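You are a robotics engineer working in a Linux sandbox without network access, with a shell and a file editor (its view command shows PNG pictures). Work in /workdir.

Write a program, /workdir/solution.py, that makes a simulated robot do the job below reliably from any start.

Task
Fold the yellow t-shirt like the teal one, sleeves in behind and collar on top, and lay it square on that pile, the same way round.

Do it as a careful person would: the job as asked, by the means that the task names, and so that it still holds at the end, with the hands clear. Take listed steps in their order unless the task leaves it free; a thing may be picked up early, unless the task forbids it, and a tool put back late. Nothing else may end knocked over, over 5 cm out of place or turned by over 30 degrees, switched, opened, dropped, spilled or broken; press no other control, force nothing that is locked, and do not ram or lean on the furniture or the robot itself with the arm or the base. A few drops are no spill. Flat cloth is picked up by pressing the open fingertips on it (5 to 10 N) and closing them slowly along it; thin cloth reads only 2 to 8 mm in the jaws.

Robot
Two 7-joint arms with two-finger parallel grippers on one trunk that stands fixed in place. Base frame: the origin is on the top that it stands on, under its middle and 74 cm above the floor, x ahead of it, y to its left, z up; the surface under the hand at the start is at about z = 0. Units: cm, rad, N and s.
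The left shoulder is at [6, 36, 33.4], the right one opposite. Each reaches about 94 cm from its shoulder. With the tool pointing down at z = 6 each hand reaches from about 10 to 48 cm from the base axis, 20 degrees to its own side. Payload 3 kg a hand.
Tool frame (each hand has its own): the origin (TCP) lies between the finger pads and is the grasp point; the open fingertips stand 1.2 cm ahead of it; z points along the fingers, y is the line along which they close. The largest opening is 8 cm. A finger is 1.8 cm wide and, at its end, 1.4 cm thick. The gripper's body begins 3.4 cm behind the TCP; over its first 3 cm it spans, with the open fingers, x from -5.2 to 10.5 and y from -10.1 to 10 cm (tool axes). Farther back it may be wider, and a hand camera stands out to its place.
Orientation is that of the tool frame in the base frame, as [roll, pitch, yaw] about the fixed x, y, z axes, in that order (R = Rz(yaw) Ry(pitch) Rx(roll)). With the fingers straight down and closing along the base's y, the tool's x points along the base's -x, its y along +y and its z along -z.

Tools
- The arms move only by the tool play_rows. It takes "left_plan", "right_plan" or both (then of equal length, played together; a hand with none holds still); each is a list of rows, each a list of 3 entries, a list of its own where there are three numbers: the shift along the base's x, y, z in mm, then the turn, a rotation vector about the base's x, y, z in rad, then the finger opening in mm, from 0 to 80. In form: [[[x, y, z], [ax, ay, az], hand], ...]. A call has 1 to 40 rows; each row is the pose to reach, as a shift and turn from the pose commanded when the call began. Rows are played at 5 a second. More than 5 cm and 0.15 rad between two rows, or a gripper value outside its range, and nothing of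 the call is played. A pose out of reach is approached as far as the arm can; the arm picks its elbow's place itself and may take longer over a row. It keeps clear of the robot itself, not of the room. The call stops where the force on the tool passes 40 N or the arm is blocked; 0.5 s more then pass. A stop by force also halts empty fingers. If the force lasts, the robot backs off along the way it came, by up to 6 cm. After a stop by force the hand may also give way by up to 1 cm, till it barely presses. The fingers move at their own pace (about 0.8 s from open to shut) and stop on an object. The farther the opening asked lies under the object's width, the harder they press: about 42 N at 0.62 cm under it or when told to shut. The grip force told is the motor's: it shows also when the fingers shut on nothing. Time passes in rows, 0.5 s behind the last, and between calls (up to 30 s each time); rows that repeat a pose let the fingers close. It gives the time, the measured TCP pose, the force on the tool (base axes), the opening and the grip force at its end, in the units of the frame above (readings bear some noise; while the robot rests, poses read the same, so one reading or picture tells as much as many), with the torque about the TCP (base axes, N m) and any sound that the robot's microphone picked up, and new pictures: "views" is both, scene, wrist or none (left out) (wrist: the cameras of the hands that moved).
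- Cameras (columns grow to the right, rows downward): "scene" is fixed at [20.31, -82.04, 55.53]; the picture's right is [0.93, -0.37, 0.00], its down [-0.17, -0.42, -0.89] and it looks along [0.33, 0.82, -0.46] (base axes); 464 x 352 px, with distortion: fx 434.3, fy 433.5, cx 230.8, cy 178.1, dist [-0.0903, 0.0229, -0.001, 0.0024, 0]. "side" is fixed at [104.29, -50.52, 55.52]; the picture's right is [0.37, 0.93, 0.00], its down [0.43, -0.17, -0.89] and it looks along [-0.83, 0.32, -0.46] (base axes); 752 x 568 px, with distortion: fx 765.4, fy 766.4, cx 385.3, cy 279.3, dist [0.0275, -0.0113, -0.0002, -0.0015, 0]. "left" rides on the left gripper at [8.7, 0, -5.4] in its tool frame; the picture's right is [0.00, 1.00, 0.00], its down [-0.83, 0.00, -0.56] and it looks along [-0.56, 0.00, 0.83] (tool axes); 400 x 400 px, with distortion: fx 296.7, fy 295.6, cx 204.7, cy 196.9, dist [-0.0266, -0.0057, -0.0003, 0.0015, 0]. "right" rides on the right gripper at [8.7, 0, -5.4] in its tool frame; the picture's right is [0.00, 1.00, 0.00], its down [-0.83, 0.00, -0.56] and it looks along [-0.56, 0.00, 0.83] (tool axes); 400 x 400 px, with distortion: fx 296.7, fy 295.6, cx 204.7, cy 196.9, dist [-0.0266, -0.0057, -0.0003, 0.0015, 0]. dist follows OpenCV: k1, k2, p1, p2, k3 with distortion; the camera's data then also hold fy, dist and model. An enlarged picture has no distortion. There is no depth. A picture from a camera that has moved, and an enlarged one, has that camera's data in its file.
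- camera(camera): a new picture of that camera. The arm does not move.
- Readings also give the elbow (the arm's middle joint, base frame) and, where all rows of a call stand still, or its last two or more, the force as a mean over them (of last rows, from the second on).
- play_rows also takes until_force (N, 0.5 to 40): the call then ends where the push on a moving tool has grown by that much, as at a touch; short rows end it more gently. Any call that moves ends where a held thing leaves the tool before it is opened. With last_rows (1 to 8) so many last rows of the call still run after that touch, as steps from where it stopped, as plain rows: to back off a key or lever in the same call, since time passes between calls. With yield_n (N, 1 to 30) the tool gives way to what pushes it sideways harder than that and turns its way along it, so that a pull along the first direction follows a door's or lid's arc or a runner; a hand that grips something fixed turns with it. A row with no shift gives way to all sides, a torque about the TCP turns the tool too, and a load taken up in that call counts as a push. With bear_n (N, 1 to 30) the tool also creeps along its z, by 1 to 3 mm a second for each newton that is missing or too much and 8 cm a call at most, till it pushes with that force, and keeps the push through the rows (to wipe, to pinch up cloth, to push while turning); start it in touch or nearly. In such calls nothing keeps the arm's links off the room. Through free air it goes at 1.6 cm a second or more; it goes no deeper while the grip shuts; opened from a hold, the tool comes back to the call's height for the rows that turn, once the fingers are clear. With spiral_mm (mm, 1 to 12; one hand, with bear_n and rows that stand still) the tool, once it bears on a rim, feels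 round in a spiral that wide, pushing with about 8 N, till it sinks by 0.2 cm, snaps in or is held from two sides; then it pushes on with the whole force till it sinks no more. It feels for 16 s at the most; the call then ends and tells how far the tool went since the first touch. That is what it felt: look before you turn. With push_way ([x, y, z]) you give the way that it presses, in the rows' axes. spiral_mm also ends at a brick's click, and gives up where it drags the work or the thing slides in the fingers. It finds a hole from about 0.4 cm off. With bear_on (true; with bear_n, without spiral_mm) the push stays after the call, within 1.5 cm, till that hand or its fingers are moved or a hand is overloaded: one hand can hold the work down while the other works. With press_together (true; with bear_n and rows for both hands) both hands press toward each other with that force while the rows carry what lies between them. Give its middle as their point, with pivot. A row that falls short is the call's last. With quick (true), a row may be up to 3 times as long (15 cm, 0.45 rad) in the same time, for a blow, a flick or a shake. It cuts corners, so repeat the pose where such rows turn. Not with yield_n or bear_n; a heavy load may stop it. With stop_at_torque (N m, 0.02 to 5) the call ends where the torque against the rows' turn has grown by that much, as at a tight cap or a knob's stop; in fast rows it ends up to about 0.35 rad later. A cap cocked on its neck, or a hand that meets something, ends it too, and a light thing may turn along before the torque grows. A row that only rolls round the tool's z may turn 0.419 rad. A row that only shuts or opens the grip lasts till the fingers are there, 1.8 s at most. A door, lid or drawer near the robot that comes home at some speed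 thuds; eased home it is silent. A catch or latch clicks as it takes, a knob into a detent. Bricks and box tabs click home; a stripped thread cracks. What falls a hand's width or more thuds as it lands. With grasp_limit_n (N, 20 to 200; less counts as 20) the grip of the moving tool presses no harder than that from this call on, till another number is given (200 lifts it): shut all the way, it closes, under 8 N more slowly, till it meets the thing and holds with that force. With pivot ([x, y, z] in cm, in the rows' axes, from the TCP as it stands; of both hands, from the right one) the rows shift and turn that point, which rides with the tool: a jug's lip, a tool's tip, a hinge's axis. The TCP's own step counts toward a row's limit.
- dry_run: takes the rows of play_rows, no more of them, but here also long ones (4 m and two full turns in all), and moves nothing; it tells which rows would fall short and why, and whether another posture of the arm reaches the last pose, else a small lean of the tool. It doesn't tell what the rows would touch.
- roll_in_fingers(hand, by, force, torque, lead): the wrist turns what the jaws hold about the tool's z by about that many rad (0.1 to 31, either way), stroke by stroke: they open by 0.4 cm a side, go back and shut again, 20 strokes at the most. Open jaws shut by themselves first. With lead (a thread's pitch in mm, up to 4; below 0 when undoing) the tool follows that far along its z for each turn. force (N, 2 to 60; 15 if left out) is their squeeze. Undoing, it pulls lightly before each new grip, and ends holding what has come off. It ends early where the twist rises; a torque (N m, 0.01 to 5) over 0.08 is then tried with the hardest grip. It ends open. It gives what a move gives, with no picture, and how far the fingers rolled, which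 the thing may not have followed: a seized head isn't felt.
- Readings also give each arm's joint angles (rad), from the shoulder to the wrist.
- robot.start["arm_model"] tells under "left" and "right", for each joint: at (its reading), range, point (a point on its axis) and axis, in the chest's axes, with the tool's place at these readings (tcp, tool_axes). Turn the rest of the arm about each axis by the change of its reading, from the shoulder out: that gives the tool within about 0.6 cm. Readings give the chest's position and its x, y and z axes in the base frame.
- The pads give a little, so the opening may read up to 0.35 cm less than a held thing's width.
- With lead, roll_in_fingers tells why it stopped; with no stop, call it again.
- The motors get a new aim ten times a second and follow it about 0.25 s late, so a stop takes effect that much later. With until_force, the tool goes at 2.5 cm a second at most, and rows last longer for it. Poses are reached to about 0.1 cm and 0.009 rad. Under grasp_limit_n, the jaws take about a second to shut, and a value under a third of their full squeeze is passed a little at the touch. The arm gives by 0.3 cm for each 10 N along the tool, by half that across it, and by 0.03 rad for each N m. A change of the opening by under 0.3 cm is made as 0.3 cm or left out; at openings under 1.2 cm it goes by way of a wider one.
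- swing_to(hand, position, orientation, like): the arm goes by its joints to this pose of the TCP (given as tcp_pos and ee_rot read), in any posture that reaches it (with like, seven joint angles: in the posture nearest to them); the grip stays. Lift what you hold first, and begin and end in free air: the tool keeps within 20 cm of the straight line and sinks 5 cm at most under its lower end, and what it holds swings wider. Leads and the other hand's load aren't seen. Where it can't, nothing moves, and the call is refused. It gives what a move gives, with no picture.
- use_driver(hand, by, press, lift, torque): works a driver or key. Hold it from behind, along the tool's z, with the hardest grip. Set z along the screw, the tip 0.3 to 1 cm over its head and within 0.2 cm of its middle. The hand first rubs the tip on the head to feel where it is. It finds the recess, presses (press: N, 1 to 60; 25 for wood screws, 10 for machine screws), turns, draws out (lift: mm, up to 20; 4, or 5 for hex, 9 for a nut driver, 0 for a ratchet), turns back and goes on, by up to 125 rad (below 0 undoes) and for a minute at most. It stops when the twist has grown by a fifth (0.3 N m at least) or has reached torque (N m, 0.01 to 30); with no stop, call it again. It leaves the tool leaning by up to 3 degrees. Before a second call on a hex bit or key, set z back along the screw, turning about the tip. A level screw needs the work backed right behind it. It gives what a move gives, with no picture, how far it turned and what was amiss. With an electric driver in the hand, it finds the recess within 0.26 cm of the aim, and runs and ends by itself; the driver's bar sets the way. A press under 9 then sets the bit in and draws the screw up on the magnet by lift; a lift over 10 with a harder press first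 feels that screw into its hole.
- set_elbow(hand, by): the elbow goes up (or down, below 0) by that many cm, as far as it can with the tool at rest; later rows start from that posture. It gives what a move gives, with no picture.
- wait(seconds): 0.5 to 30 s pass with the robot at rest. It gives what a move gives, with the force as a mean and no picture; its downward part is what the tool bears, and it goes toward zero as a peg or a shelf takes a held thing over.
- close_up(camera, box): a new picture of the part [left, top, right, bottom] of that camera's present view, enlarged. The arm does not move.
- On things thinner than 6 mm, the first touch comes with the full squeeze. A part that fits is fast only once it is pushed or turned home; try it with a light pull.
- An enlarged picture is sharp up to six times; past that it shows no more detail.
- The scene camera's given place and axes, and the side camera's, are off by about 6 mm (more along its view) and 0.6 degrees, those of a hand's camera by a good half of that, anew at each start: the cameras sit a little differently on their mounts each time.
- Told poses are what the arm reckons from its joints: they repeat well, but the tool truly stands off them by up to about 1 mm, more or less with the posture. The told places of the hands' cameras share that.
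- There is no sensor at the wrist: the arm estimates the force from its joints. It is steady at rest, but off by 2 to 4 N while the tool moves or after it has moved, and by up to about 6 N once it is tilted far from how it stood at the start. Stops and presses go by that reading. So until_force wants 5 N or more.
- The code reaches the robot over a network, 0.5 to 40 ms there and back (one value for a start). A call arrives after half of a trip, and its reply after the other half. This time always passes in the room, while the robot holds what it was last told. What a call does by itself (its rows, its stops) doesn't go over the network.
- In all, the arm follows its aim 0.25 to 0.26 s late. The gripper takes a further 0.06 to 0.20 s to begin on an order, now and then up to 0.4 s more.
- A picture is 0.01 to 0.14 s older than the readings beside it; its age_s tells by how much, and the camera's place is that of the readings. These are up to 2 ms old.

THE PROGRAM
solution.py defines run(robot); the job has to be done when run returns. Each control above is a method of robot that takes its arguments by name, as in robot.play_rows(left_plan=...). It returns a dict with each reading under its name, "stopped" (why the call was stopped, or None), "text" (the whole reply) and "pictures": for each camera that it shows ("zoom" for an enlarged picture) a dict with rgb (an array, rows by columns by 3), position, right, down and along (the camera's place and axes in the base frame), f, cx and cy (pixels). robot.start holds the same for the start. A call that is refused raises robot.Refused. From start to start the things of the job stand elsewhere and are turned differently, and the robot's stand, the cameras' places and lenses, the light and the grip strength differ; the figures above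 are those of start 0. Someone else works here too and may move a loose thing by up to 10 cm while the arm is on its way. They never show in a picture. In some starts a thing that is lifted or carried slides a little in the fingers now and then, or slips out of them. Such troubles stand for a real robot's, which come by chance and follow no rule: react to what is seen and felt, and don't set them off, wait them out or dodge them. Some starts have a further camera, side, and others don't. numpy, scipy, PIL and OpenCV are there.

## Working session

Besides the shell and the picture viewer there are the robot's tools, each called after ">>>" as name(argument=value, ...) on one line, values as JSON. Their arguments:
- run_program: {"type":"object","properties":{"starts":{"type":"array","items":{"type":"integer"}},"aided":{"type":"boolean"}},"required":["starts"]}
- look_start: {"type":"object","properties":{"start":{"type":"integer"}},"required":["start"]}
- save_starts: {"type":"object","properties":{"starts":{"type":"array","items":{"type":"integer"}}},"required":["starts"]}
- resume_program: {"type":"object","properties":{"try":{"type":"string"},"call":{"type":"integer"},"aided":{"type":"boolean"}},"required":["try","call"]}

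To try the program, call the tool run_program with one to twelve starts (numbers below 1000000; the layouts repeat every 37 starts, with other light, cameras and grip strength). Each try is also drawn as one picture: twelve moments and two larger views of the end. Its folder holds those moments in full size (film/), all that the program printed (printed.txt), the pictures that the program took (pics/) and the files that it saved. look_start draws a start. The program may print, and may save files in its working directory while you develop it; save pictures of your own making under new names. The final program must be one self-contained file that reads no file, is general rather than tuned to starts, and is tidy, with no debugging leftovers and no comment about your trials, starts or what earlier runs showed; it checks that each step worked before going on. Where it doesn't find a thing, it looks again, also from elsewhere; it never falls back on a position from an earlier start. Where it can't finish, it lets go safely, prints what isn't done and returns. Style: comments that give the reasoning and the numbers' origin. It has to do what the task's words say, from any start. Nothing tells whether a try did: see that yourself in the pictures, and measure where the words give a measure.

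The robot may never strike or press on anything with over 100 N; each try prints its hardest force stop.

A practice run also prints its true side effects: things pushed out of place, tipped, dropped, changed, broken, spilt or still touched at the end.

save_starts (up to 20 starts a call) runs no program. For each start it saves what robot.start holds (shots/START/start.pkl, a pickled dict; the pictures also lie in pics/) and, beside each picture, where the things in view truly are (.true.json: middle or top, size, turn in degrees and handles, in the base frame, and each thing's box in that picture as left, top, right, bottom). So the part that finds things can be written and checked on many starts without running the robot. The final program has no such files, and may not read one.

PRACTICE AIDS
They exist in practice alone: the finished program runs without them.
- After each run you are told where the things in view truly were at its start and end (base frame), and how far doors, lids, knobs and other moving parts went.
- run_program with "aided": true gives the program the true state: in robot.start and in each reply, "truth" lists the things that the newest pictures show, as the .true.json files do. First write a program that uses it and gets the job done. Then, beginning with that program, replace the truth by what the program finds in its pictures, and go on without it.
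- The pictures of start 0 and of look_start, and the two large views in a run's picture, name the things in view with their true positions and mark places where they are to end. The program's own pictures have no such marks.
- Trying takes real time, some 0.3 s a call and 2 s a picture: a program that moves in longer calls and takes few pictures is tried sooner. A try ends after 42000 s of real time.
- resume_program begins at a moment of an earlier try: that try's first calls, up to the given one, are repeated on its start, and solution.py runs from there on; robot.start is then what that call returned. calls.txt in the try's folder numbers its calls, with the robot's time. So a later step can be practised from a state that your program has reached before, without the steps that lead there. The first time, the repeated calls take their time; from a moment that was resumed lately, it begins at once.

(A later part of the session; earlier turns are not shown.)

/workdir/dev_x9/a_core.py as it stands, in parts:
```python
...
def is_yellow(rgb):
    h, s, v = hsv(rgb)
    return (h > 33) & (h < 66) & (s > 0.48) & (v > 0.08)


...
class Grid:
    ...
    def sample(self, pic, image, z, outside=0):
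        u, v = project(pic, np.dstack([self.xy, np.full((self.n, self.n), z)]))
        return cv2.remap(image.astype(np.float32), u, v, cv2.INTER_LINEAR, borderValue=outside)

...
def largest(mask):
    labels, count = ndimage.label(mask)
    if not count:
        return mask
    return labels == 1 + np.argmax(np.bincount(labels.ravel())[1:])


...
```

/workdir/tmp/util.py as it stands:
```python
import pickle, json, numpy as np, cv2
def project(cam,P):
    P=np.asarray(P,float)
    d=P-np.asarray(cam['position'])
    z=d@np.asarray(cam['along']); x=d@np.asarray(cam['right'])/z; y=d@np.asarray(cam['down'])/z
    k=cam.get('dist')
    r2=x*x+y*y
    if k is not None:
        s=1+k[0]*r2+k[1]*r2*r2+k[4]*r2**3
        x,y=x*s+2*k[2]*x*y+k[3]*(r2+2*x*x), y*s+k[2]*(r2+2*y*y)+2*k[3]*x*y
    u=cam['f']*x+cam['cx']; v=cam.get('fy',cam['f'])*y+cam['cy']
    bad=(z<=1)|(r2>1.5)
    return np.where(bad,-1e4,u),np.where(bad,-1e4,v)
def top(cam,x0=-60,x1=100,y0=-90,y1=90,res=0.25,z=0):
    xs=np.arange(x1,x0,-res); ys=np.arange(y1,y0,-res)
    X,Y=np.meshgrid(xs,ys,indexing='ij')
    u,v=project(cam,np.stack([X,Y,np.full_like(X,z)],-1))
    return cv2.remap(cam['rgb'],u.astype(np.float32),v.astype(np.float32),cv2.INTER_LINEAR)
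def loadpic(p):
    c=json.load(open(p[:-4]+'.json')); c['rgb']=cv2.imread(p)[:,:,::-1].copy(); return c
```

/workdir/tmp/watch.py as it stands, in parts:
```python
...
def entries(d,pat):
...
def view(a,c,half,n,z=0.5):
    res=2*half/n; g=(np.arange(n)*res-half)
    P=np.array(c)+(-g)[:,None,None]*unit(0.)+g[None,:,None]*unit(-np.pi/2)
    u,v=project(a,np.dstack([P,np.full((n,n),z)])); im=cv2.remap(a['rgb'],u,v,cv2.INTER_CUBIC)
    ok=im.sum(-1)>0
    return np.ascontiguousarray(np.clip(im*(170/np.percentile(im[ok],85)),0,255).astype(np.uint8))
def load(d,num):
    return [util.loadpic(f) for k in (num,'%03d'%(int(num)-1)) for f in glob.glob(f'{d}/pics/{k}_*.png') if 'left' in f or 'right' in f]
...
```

```bash
cd /workdir; cat tmp/watch.py; python tmp/watch.py 'LOOK (open|side|strip|packet|landed)' 8 240 runs/019_start3 runs/019_start4 runs/019_start12 runs/019_start0 runs/019_start9 runs/019_start11
```

```text
import sys,glob,os,re,ast,numpy as np,cv2
sys.path.insert(0,'/workdir/dev'); sys.path.insert(0,'/workdir/tmp')
from a_core import *
import util
def entries(d,pat):
    out=[];last=None
    for l in open(d+'/log.txt'):
        m=re.match(r'(.*) PICS (\d+)',l)
        if m and re.search(pat,m.group(1)): last=[m.group(1),m.group(2),None]; out.append(last)
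        elif m: last=None
        m=re.match(r'(.*) TRUTH (\[\[.*\]\]) neck (\[.*?\])',l)
        if m and last: last[2]=ast.literal_eval(m.group(2))+[ast.literal_eval(m.group(3))]
    keep=[]
    for e in out:
        if keep and e[2] and keep[-1][2] and abs(np.array(e[2])-keep[-1][2]).max()<1.0 and e[0]==keep[-1][0]: continue
        keep.append(e)
    return keep
def view(a,c,half,n,z=0.5):
    res=2*half/n; g=(np.arange(n)*res-half)
    P=np.array(c)+(-g)[:,None,None]*unit(0.)+g[None,:,None]*unit(-np.pi/2)
    u,v=project(a,np.dstack([P,np.full((n,n),z)])); im=cv2.remap(a['rgb'],u,v,cv2.INTER_CUBIC)
    ok=im.sum(-1)>0
    return np.ascontiguousarray(np.clip(im*(170/np.percentile(im[ok],85)),0,255).astype(np.uint8))
def load(d,num):
    return [util.loadpic(f) for k in (num,'%03d'%(int(num)-1)) for f in glob.glob(f'{d}/pics/{k}_*.png') if 'left' in f or 'right' in f]
if __name__=='__main__':
    pat,cols,n=sys.argv[1],int(sys.argv[2]),int(sys.argv[3]); half=float(os.environ.get('HALF',32))
    ims=[]
    for d in sys.argv[4:]:
        for tag,num,tr in entries(d,pat):
            for a in load(d,num)[:1]:
                z=5.5 if 'END' in tag else 0.5
                g=Grid((35,-5),60,0.5); m=largest(g.sample(a,is_yellow(a['rgb']),z)>0.5); p=g.xy[m]; c=(p.max(0)+p.min(0))/2 if len(p) else np.array((35,0))
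                im=view(a,c,half,n,z); cv2.putText(im,d.split('_start')[1]+' '+num+' '+tag.split()[-1],(4,14),0,0.5,(255,255,255))
                for name,q in zip(('H2','H1','S1','S2','N'),tr or []):
                    u,v=int((half-(q[1]-c[1]))*n/2/half),int((half-(q[0]-c[0]))*n/2/half)
                    col=(255,0,255) if q[2]<4 and q[2]>-1 else (0,255,255)
                    cv2.circle(im,(u,v),2,col,-1); cv2.putText(im,name,(u+3,v-3),0,0.35,col)
                ims.append(im)
    ims+=[np.zeros_like(ims[0])]*(-len(ims)%cols)
    cv2.imwrite('/workdir/tmp/a.png',np.vstack([np.hstack(ims[i:i+cols]) for i in range(0,len(ims),cols)])[:,:,::-1])
```

View /workdir/tmp/a.png

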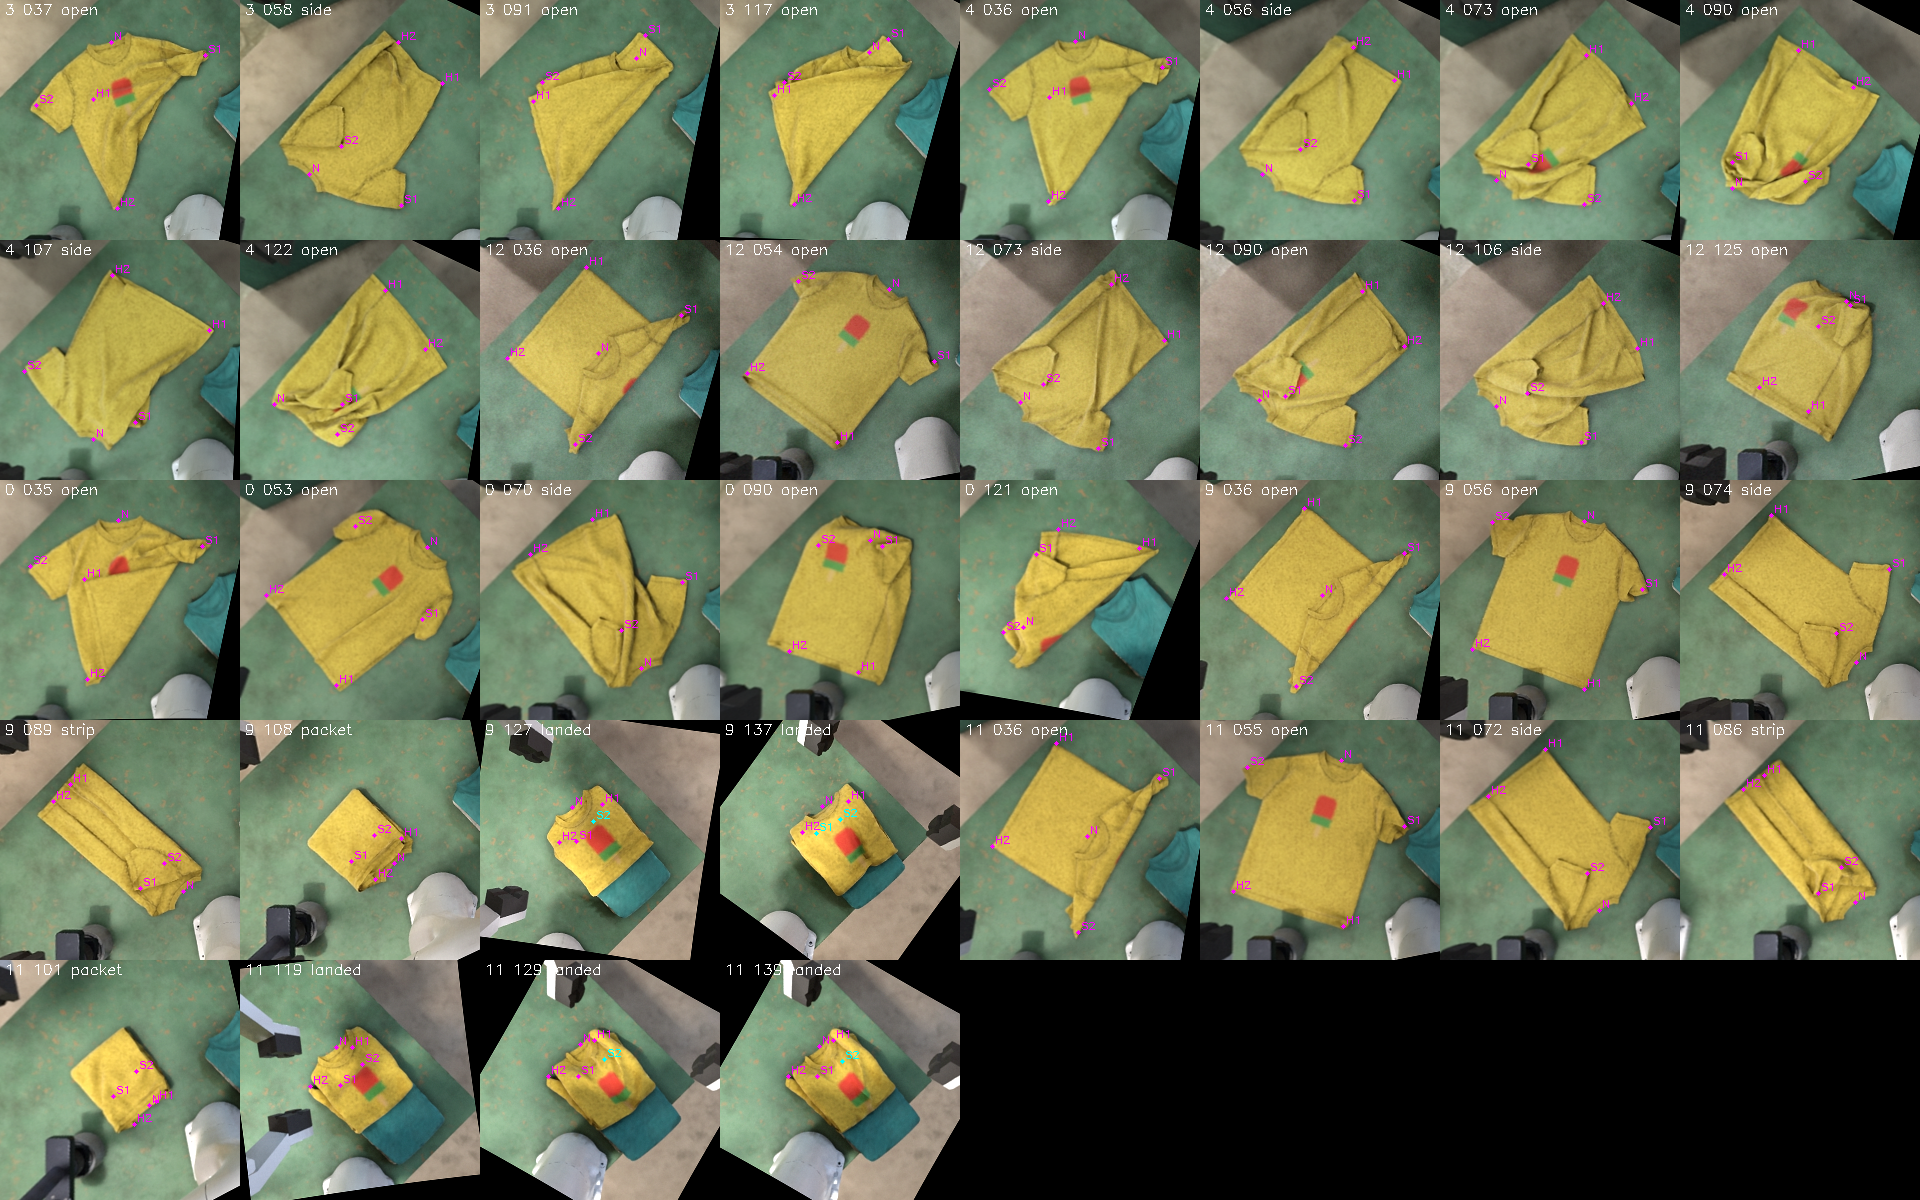

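```bash
cd /workdir; for s in 21 30 15 1 5 8; do echo "=== $s"; grep -v -E '^m[0-9]|^     \||TEAL|PICS|TRUTH|   dry|   clash|still|flat\?|^sites|plan cost|swing refused|no place to take' runs/019_start$s/log.txt | cut -c1-330; done
```

```text
=== 21
variant False 12.5 0.3 3.4
room [64.0, 43.0, 4.0, 76.0] [48.63, 27.11] 185
tops [] corners [(1.04, [21.3, 3.2]), (1.14, [19.7, 26.1]), (1.19, [31.1, 5.6]), (1.2, [8.9, 14.6])]
CONE [20.5, 24.25] by hem False
WIDE [29.86, -32.44] 220 -1 sleeve hand right laycost 0.0
stretch lacking 0.22
area 744 print 15.94
tops [] corners [(0.5, [14.8, -20.1]), (0.79, [20.7, -7.1]), (0.83, [48.1, -20.4]), (1.15, [43.2, -49.6])]
CONE [16.27, -19.84] by hem True
WIDE [29.86, -28.44] 220 -1 sleeve hand right laycost 0.0
stretch lacking 8.35
area 948 print 0.0
tops [] corners [(0.29, [52.2, -8.8]), (0.32, [23.7, 2.1]), (0.72, [40.3, -43.9]), (1.05, [52.6, -41.4])]
END LAY hem [37.32, -12.12] 110 drag 11 flips True
area 1383 print 30.94
tops [(0.26, 1), (0.29, -1)] corners [(0.34, [31.4, -39.2]), (0.4, [57.8, -29.6]), (0.7, [58.8, 4.6]), (1.06, [13.6, -10.1])]
  side -1.0 chord 37.66 inside 1.23 up True
SIDE berth [46.0, -8.0] 70 1 drag 9 rough False last True
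area 1139 print 0.0
half-laid flaw 0.6 worst 1.2 near [8.6, 8.8, 8.8, 8.6, 8.7, 8.6, 8.7, 8.7, 8.9, 9.2, 9.3, 9.5] bottom [-44.3, -44.0, -43.7, -43.6, -43.4, -43.3, -43.0] far [16.1, 16.1, 16.1, 16.2, 16.3, 16.4, 16.5]
tops [(0.25, -1)] corners [(0.33, [27.5, -24.0]), (0.46, [49.8, -33.1]), (0.67, [27.7, 9.7]), (0.92, [64.8, 6.8])]
  shoulders [array([9.]), array([-12.5])] up False
END LAY shoulders [30.12, -7.32] 160 drag 11 flips True
area 1038 print 36.25
=== 30
variant False 11 0.8 3.4
room [35.0, 21.0, 33.0, 72.0] [24.32, -50.2] 43
tops [] corners [(1.24, [32.9, -21.2]), (1.31, [27.4, -30.3]), (1.57, [49.6, -33.1]), (1.64, [47.3, -19.0])]
CONE [48.75, -31.0] by hem False
WIDE [31.3, -29.99] 230 -1 sleeve hand right laycost 0.0
stretch lacking 0.03
area 1047 print 43.69
tops [(0.14, -1), (0.22, 1)] corners [(0.7, [41.2, 1.9]), (1.4, [49.7, -46.6]), (1.44, [11.1, -14.9])]
  shoulders [array([11.]), array([-11.])] up True
END LAY shoulders [41.29, -21.53] 310 drag 7 flips False
area 1225 print 40.06
tops [] corners [(0.23, [38.5, 3.6]), (0.29, [15.9, -17.1]), (1.18, [37.7, -44.7])]
END LAY hem [31.73, -11.0] 330 drag 7 flips False
area 1278 print 41.12
tops [] corners [(0.24, [4.5, -13.4]), (0.3, [20.7, 13.0]), (1.01, [34.7, -33.3]), (1.63, [49.9, -0.0])]
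  side 1.0 chord 36.53 inside 1.05 up True
  side -1.0 chord 35.92 inside 0.55 up True
SETBACK a pinch caught nothing
area 1286 print 37.62
tops [] corners [(0.26, [4.4, -14.0]), (0.4, [20.1, 12.4]), (1.11, [32.7, -34.1]), (1.45, [49.6, 0.3])]
  side 1.0 chord 35.9 inside 1.32 up True
  side -1.0 chord 35.61 inside 1.42 up True
SIDE berth [36.0, -20.0] 300 1 drag 14 rough False last True
area 1114 print 0.0
half-laid flaw 0.4 worst 0.79 near [9.1, 9.3, 9.4, 9.6, 9.7, 9.7, 9.6, 9.4, 9.3, 9.4, 9.1, 9.2] bottom [-43.2, -42.9, -42.8, -42.8, -42.7, -42.8, -42.7] far [16.2, 16.2, 16.3, 16.3, 16.4, 16.3, 16.3]
area 704 print 0.0
strip collar 0.25 [-0.69, 0.78] -0.01 edges [[8.2, 8.3, 8.5, 8.6, 8.7, 8.7, 8.5, 8.5, 8.3, 8.3, 8.2, 8.5], [8.0, 8.2, 8.5, 8.7, 8.7, 8.7, 8.6, 8.6, 8.6, 8.5, 8.4, 8.0]] bottom [-43.05, -43.13]
area 329 print 0.0
packet size [17.96, 20.03] right [9.1, 8.9, 8.8, 8.8, 8.7, 8.7, 8.6] left [-8.9, -9.0, -8.9, -8.8, -8.7, -8.7, -8.4] fold [-10.0, -10.1, -10.0, -9.6, -9.6, -9.4, -9.1] top [9.0, 10.1, 9.8, 8.8, 9.5, 8.6, 7.9]
pile 0.1 (array([ 23.8, -50.9]), np.float64(43.8))
TRANSFER 13
SETBACK an arm fell short
area 359 print 34.69
packet size [20.08, 21.11] right [9.2, 9.2, 8.7, 9.3, 9.8, 9.7, 9.4] left [-9.3, -9.0, -9.0, -9.0, -10.2, -9.4, -9.0] fold [-9.5, -10.1, -10.5, -10.5, -10.2, -9.9, -9.4] top [7.8, 9.4, 9.7, 9.3, 9.5, 10.2, 10.1]
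LANDED off [-0.01, 13.58] turn -2.19
SLIDE 1 -1.0
area 425 print 33.31
packet size [20.78, 23.75] right [8.6, 9.0, 9.3, 9.5, 10.0, 10.2, 10.4] left [-8.5, -9.1, -9.5, -10.2, -10.3, -10.2, -9.9] fold [-10.9, -11.3, -11.5, -11.9, -11.8, -11.1, -11.0] top [8.9, 10.0, 11.2, 10.8, 10.7, 11.0, 11.9]
LANDED off [-1.31, 2.29] turn 6.44
SLIDE 1 -1.0
area 391 print 30.69
packet size [21.14, 21.44] right [8.7, 9.4, 9.1, 9.7, 10.1, 10.2, 10.2] left [-8.9, -9.1, -9.2, -9.8, -10.1, -10.2, -9.9] fold [-10.2, -10.5, -10.7, -10.4, -10.3, -10.2, -9.9] top [8.7, 9.5, 10.5, 9.9, 9.7, 10.3, 10.2]
LANDED off [-1.37, -0.39] turn 2.81
=== 15
variant False 9.5 0.3 2.6
room [34.0, 21.0, 35.0, 83.0] [31.58, -58.09] 54
tops [] corners [(1.26, [41.8, -26.8]), (1.33, [57.9, -29.5]), (1.35, [54.6, -45.9]), (1.37, [34.2, -33.5])]
CONE [53.0, -43.75] by hem False
WIDE [31.3, -29.99] 230 -1 sleeve hand right laycost 0.0
stretch lacking -0.0
area 941 print 38.25
tops [(0.14, -1), (0.56, 1)] corners [(0.69, [42.3, 3.4]), (1.89, [49.1, -45.8]), (2.07, [12.6, -14.8])]
  shoulders [array([9.5]), array([-9.5])] up True
END LAY shoulders [41.29, -19.53] 310 drag 7 flips False
area 1268 print 38.5
tops [] corners [(0.23, [40.1, 8.3]), (0.66, [16.1, -12.1]), (1.11, [60.6, -9.7]), (1.22, [47.5, -40.6])]
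  side -1.0 chord 37.24 inside 1.18 up True
SIDE berth [34.0, -18.0] 300 1 drag 14 rough False last True
area 1190 print 0.0
half-laid flaw 0.69 worst 1.39 near [10.5, 10.5, 10.5, 10.6, 10.7, 10.8, 10.6, 10.5, 10.4, 10.4, 10.4, 10.1] bottom [-43.6, -43.4, -43.1, -42.7, -42.1, -41.4, -40.4] far [16.9, 20.2, 19.4, 18.6, 17.5, 16.4, 15.1]
tops [(0.2, -1)] corners [(0.24, [13.0, -4.5]), (0.3, [43.2, 4.6]), (0.66, [59.7, -15.4]), (1.2, [34.6, -41.9])]
END LAY hem [40.47, -20.71] 140 drag 11 flips True
area 1168 print 48.88
tops [] corners [(0.33, [49.0, -48.6]), (0.33, [69.6, -24.2]), (0.71, [38.5, -1.8]), (1.45, [22.4, -19.4])]
  side -1.0 chord 33.09 inside 0.68 up True
CONE [48.81, -46.73] by hem True
WIDE [27.56, -28.14] 230 1 sleeve hand left laycost 0.0
stretch lacking 0.08
area 914 print 0.0
tops [(0.42, 1)] corners [(0.63, [48.0, -9.5]), (0.81, [7.6, -13.0]), (1.05, [46.6, -45.0]), (2.07, [11.8, -6.9])]
  shoulders [array([9.5]), array([-9.5])] up False
SETBACK a pinch caught nothing
=== 1
variant False 12.5 0.8 2.6
room [68.0, 30.0, 40.0, 39.0] [50.07, 17.86] 144
tops [] corners [(0.97, [19.2, 43.0]), (1.27, [26.1, 20.3]), (1.31, [19.1, 25.6]), (1.31, [35.0, 41.9])]
CONE [32.75, 41.25] by hem False
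WIDE [22.86, 28.57] 160 1 sleeve hand left laycost 0.0
stretch lacking 0.0
area 1021 print 30.81
tops [] corners [(0.36, [48.8, 4.9]), (0.46, [57.0, 31.6]), (1.12, [13.9, 5.7]), (1.76, [32.1, 50.4])]
CONE [55.47, 30.88] by hem True
WIDE [20.73, 37.14] 170 -1 sleeve hand right laycost 0.56
stretch lacking 0.17
area 918 print 0.0
tops [(0.33, -1), (0.33, -1)] corners [(0.5, [49.5, 43.7]), (0.87, [15.0, 11.9]), (1.72, [22.8, 61.1])]
  shoulders [array([12.5]), array([-12.5])] up False
SETBACK stopped in row 3 (left hand): the force on the tool passed its limit at 40 N (the readings are from after the stop); the commanded pose is now the measured one
area 919 print 0.0
tops [(0.31, -1), (0.32, -1)] corners [(0.56, [49.5, 44.0]), (0.81, [15.1, 12.4]), (1.92, [22.8, 61.2])]
  shoulders [array([12.5]), array([-12.5])] up False
SETBACK stopped in row 4 (left hand): the force on the tool passed its limit at 40 N (the readings are from after the stop); the commanded pose is now the measured one
area 915 print 0.0
tops [(0.33, -1)] corners [(0.49, [49.5, 43.7]), (0.77, [15.1, 12.4]), (1.76, [22.8, 60.9])]
  shoulders [array([11.5]), array([-12.5])] up False
SETBACK stopped in row 5 (left hand): the force on the tool passed its limit at 40 N (the readings are from after the stop); the commanded pose is now the measured one
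area 914 print 0.0
tops [(0.29, -1)] corners [(0.51, [49.5, 43.9]), (0.76, [15.0, 12.3]), (1.92, [22.9, 61.0])]
  shoulders [array([12.]), array([-12.5])] up False
SETBACK stopped in row 5 (left hand): the force on the tool passed its limit at 40 N (the readings are from after the stop); the commanded pose is now the measured one
area 914 print 0.0
tops [(0.31, -1)] corners [(0.43, [49.4, 43.8]), (0.79, [15.1, 12.4]), (1.81, [22.9, 60.9])]
  shoulders [array([12.5]), array([-12.5])] up False
SETBACK stopped in row 5 (left hand): the force on the tool passed its limit at 40 N (the readings are from after the stop); the commanded pose is now the measured one
area 913 print 0.0
tops [(0.29, -1)] corners [(0.47, [49.5, 43.8]), (0.8, [15.0, 12.4]), (1.83, [22.8, 61.1])]
  shoulders [array([12.]), array([-12.5])] up False
SETBACK stopped in row 5 (left hand): the force on the tool passed its limit at 40 N (the readings are from after the stop); the commanded pose is now the measured one
area 913 print 0.0
tops [(0.29, -1)] corners [(0.52, [49.5, 43.9]), (0.75, [15.2, 12.5]), (1.84, [22.8, 61.1])]
  shoulders [array([12.5]), array([-12.5])] up False
SETBACK stopped in row 4 (left hand): the force on the tool passed its limit at 40 N (the readings are from after the stop); the commanded pose is now the measured one
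=== 5
variant False 11 0.3 3.4
room [83.0, 35.0, 20.0, 34.0] [57.46, 30.17] 140
tops [] corners [(0.98, [25.7, 58.1]), (1.18, [41.4, 55.4]), (1.27, [30.8, 34.4]), (1.36, [23.8, 40.8])]
CONE [40.0, 54.25] by hem False
WIDE [24.86, 16.57] 160 1 sleeve hand left laycost 0.56
stretch lacking -0.02
area 954 print 0.0
tops [] corners [(0.26, [38.7, -8.8]), (0.34, [51.0, 20.8]), (1.44, [14.3, -8.2]), (2.0, [31.0, 38.5])]
END LAY hem [29.73, 11.0] 30 drag 7 flips True
area 1389 print 0.0
tops [(0.3, -1)] corners [(0.35, [1.4, 13.2]), (0.35, [15.8, -14.6]), (1.03, [25.3, 35.0]), (1.35, [44.5, -6.1])]
  side -1.0 chord 37.59 inside 1.15 up False
  side 1.0 chord 37.41 inside 1.22 up False
SETBACK a pinch caught nothing
area 1397 print 0.0
tops [(0.3, -1)] corners [(0.35, [1.5, 12.7]), (0.36, [16.1, -15.0]), (1.18, [26.1, 35.2]), (1.33, [44.9, -6.2])]
  side -1.0 chord 37.15 inside 1.53 up False
  side 1.0 chord 36.68 inside 1.52 up False
SIDE berth [36.0, 4.0] 220 -1 drag 4 rough False last False
area 1176 print 30.88
tops [(0.19, 1)] corners [(0.28, [59.6, 8.0]), (0.28, [44.4, 28.0]), (1.03, [12.1, 15.6]), (1.12, [28.6, -18.1])]
  side 1.0 chord 37.72 inside 1.1 up True
SIDE berth [36.0, 4.0] 220 -1 drag 4 rough False last True
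area 1141 print 0.0
half-laid flaw 0.83 worst 4.51 near [9.6, 12.0, 14.1, 15.7, 17.3, 18.1, 17.2, 7.3, 7.1, 7.1, 6.9, 6.5] bottom [-41.7, -42.2, -44.0, -45.1, -45.2, -42.0, -36.3] far [10.6, 12.1, 13.7, 15.1, 16.3, 17.6, 18.9]
tops [(0.31, 1), (0.4, 1)] corners [(0.29, [60.2, 8.9]), (0.33, [35.3, 28.2]), (0.76, [15.5, 15.3]), (0.9, [28.8, -17.5])]
  shoulders [array([11.]), array([], dtype=float64)] up False
CONE [35.95, 26.63] by hem True
WIDE [21.62, 16.16] 160 -1 sleeve hand right laycost 0.0
stretch lacking -0.07
area 1005 print 9.0
=== 8
variant False 9.5 0.8 3.4
room [68.0, 30.0, 40.0, 39.0] [46.8, 13.85] 142
tops [] corners [(0.91, [18.4, 45.0]), (1.21, [34.1, 46.9]), (1.24, [20.8, 28.9]), (1.27, [29.9, 23.9])]
CONE [32.25, 45.75] by hem False
WIDE [24.37, 28.64] 150 1 sleeve hand left laycost 0.0
stretch lacking 2.52
area 1085 print 37.44
tops [] corners [(0.3, [46.2, 0.6]), (0.63, [56.5, 27.3]), (1.32, [12.2, 12.0]), (1.79, [17.3, 3.7])]
CONE [54.99, 26.67] by hem True
SETBACK stopped in row 10 (left hand): the held thing left the tool; the commanded pose is now the measured one
area 869 print 38.12
tops [] corners [(0.78, [47.5, 2.1]), (1.41, [13.3, 14.5]), (1.44, [48.3, 41.9]), (1.9, [52.3, 17.7])]
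CONE [46.95, 40.72] by hem False
WIDE [24.37, 28.64] 150 1 sleeve hand left laycost 0.0
stretch lacking -0.06
area 787 print 0.0
tops [(0.28, 1)] corners [(0.78, [35.3, 1.1]), (1.72, [10.3, 3.2]), (1.98, [35.9, 48.4])]
  shoulders [array([9.5]), array([-9.])] up False
END LAY shoulders [25.0, 5.73] 120 drag 11 flips True
area 876 print 0.0
tops [] corners [(0.49, [4.5, 15.7]), (0.55, [14.7, -14.9]), (0.99, [25.0, 29.1]), (1.53, [36.9, 22.6])]
END LAY hem [26.68, 2.12] 290 drag 11 flips False
area 1335 print 0.0
tops [] corners [(0.23, [3.7, 16.7]), (0.67, [34.9, 28.2]), (1.11, [49.7, -0.4]), (1.31, [11.7, -15.6])]
  side 1.0 chord 38.44 inside 1.22 up False
SETBACK a pinch caught nothing
```

```bash
cd /workdir; python tmp/watch.py 'LOOK (open|side|strip|packet|landed)' 8 240 runs/019_start21 runs/019_start30 runs/019_start15 runs/019_start1 runs/019_start5 runs/019_start8
```

```text
(no output)
```

View /workdir/tmp/a.png

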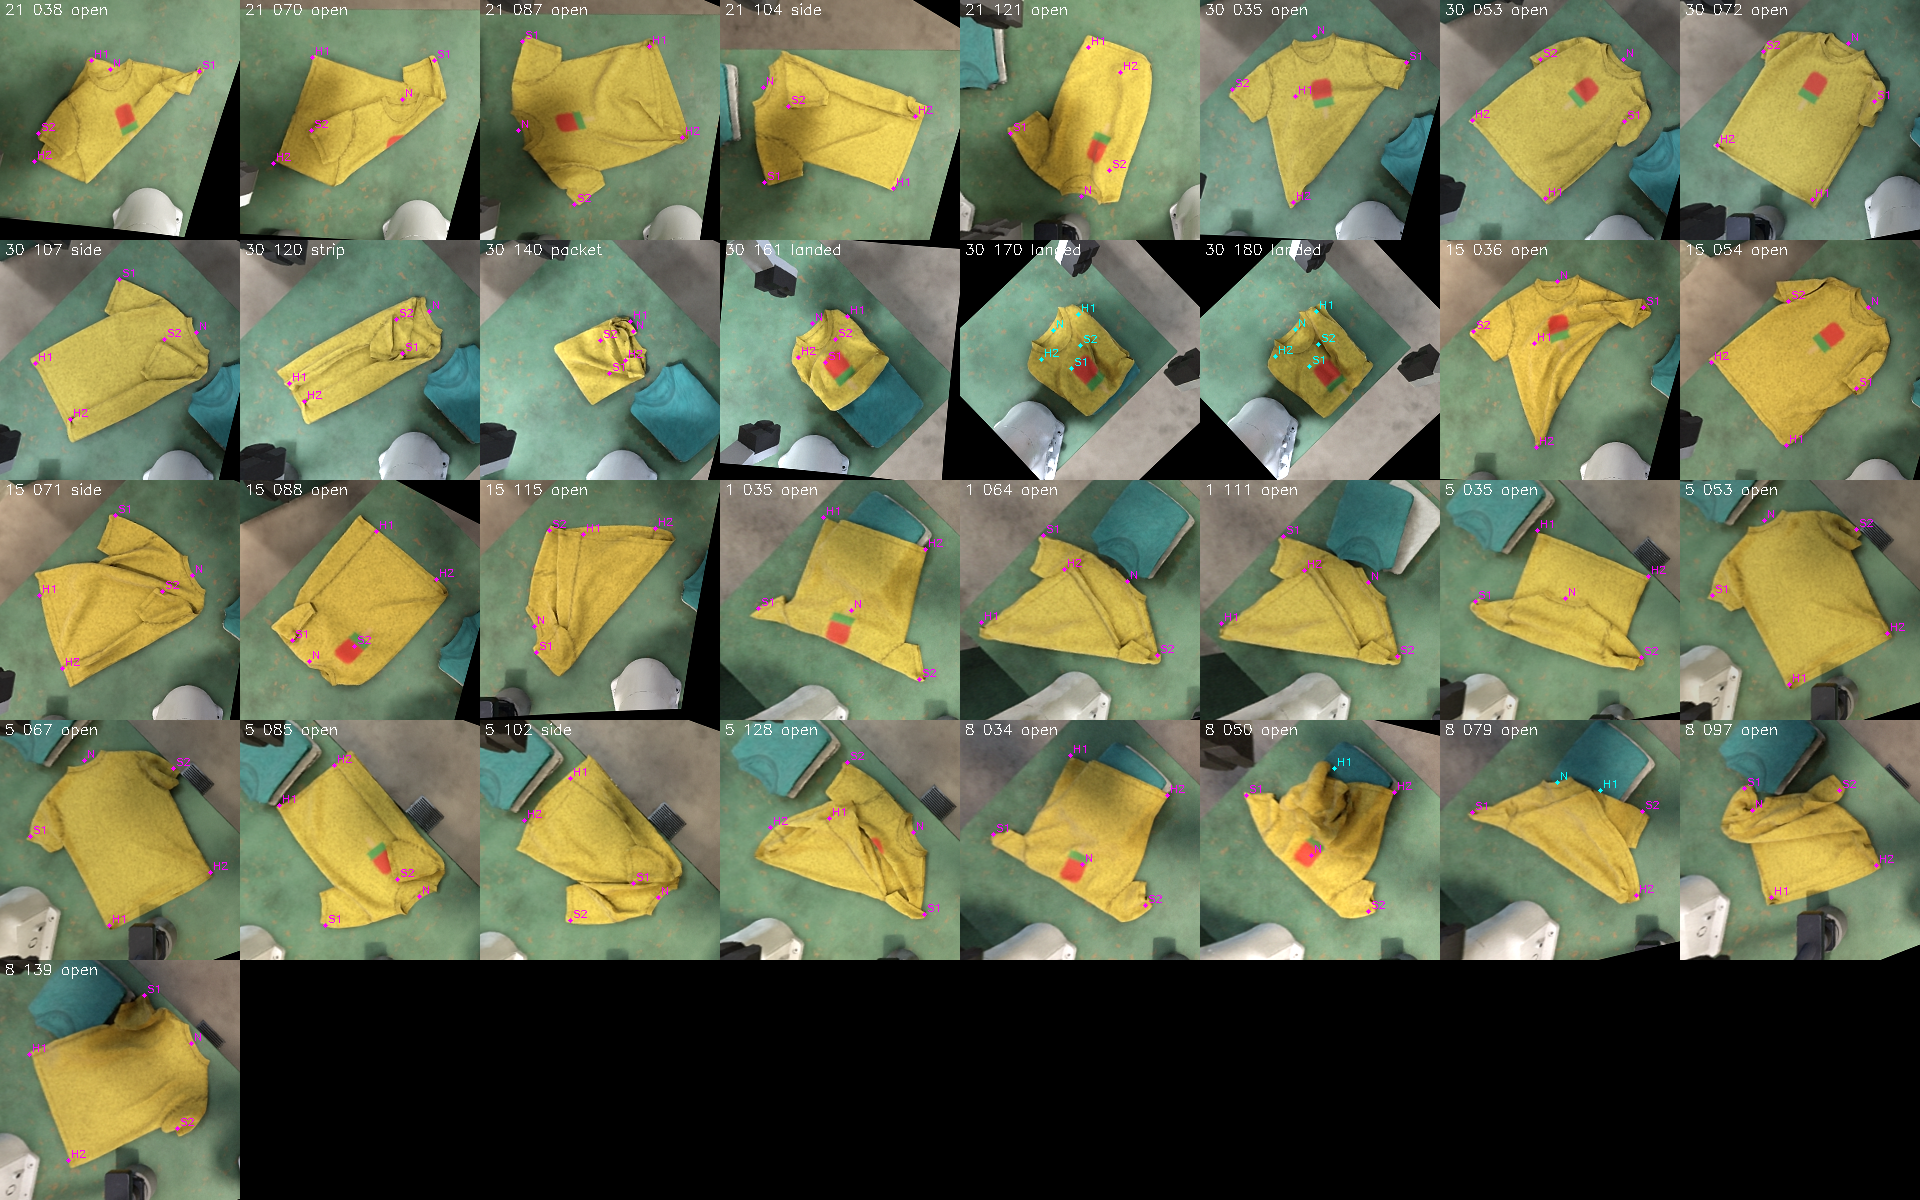

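```bash
cd /workdir; ls runs/019_start30/film | tail -5; cat > tmp/endview.py <<'E'
import sys,glob,re,numpy as np,cv2
sys.path.insert(0,'/workdir/tmp'); sys.path.insert(0,'/workdir/dev')
from watch import *
pat=sys.argv[1]; ims=[]
for d in sys.argv[3:]:
    for tag,num,tr in entries(d,pat):
        for a in load(d,num)[:1]:
            z=5.5 if 'landed' in tag else 2
            g=Grid((35,-5),70,0.5); m=largest(g.sample(a,is_yellow(a['rgb']),z)>0.5); p=g.xy[m]; c=(p.max(0)+p.min(0))/2
            im=view(a,c,float(os.environ.get('HALF',19)),int(os.environ.get('PX',380)),z); cv2.putText(im,d.split('_start')[1]+' '+num+' '+tag.split()[-1],(4,14),0,0.5,(255,255,255)); ims.append(im)
cols=int(sys.argv[2]); ims+=[np.zeros_like(ims[0])]*(-len(ims)%cols)
cv2.imwrite('/workdir/tmp/a.png',np.vstack([np.hstack(ims[i:i+cols]) for i in range(0,len(ims),cols)])[:,:,::-1])
E
python tmp/endview.py 'LOOK (packet|landed)' 4 runs/019_start9 runs/019_start11 runs/019_start30
```

```text
07_177s.png
08_204s.png
09_245s.png
10_287s.png
11_328s.png
```

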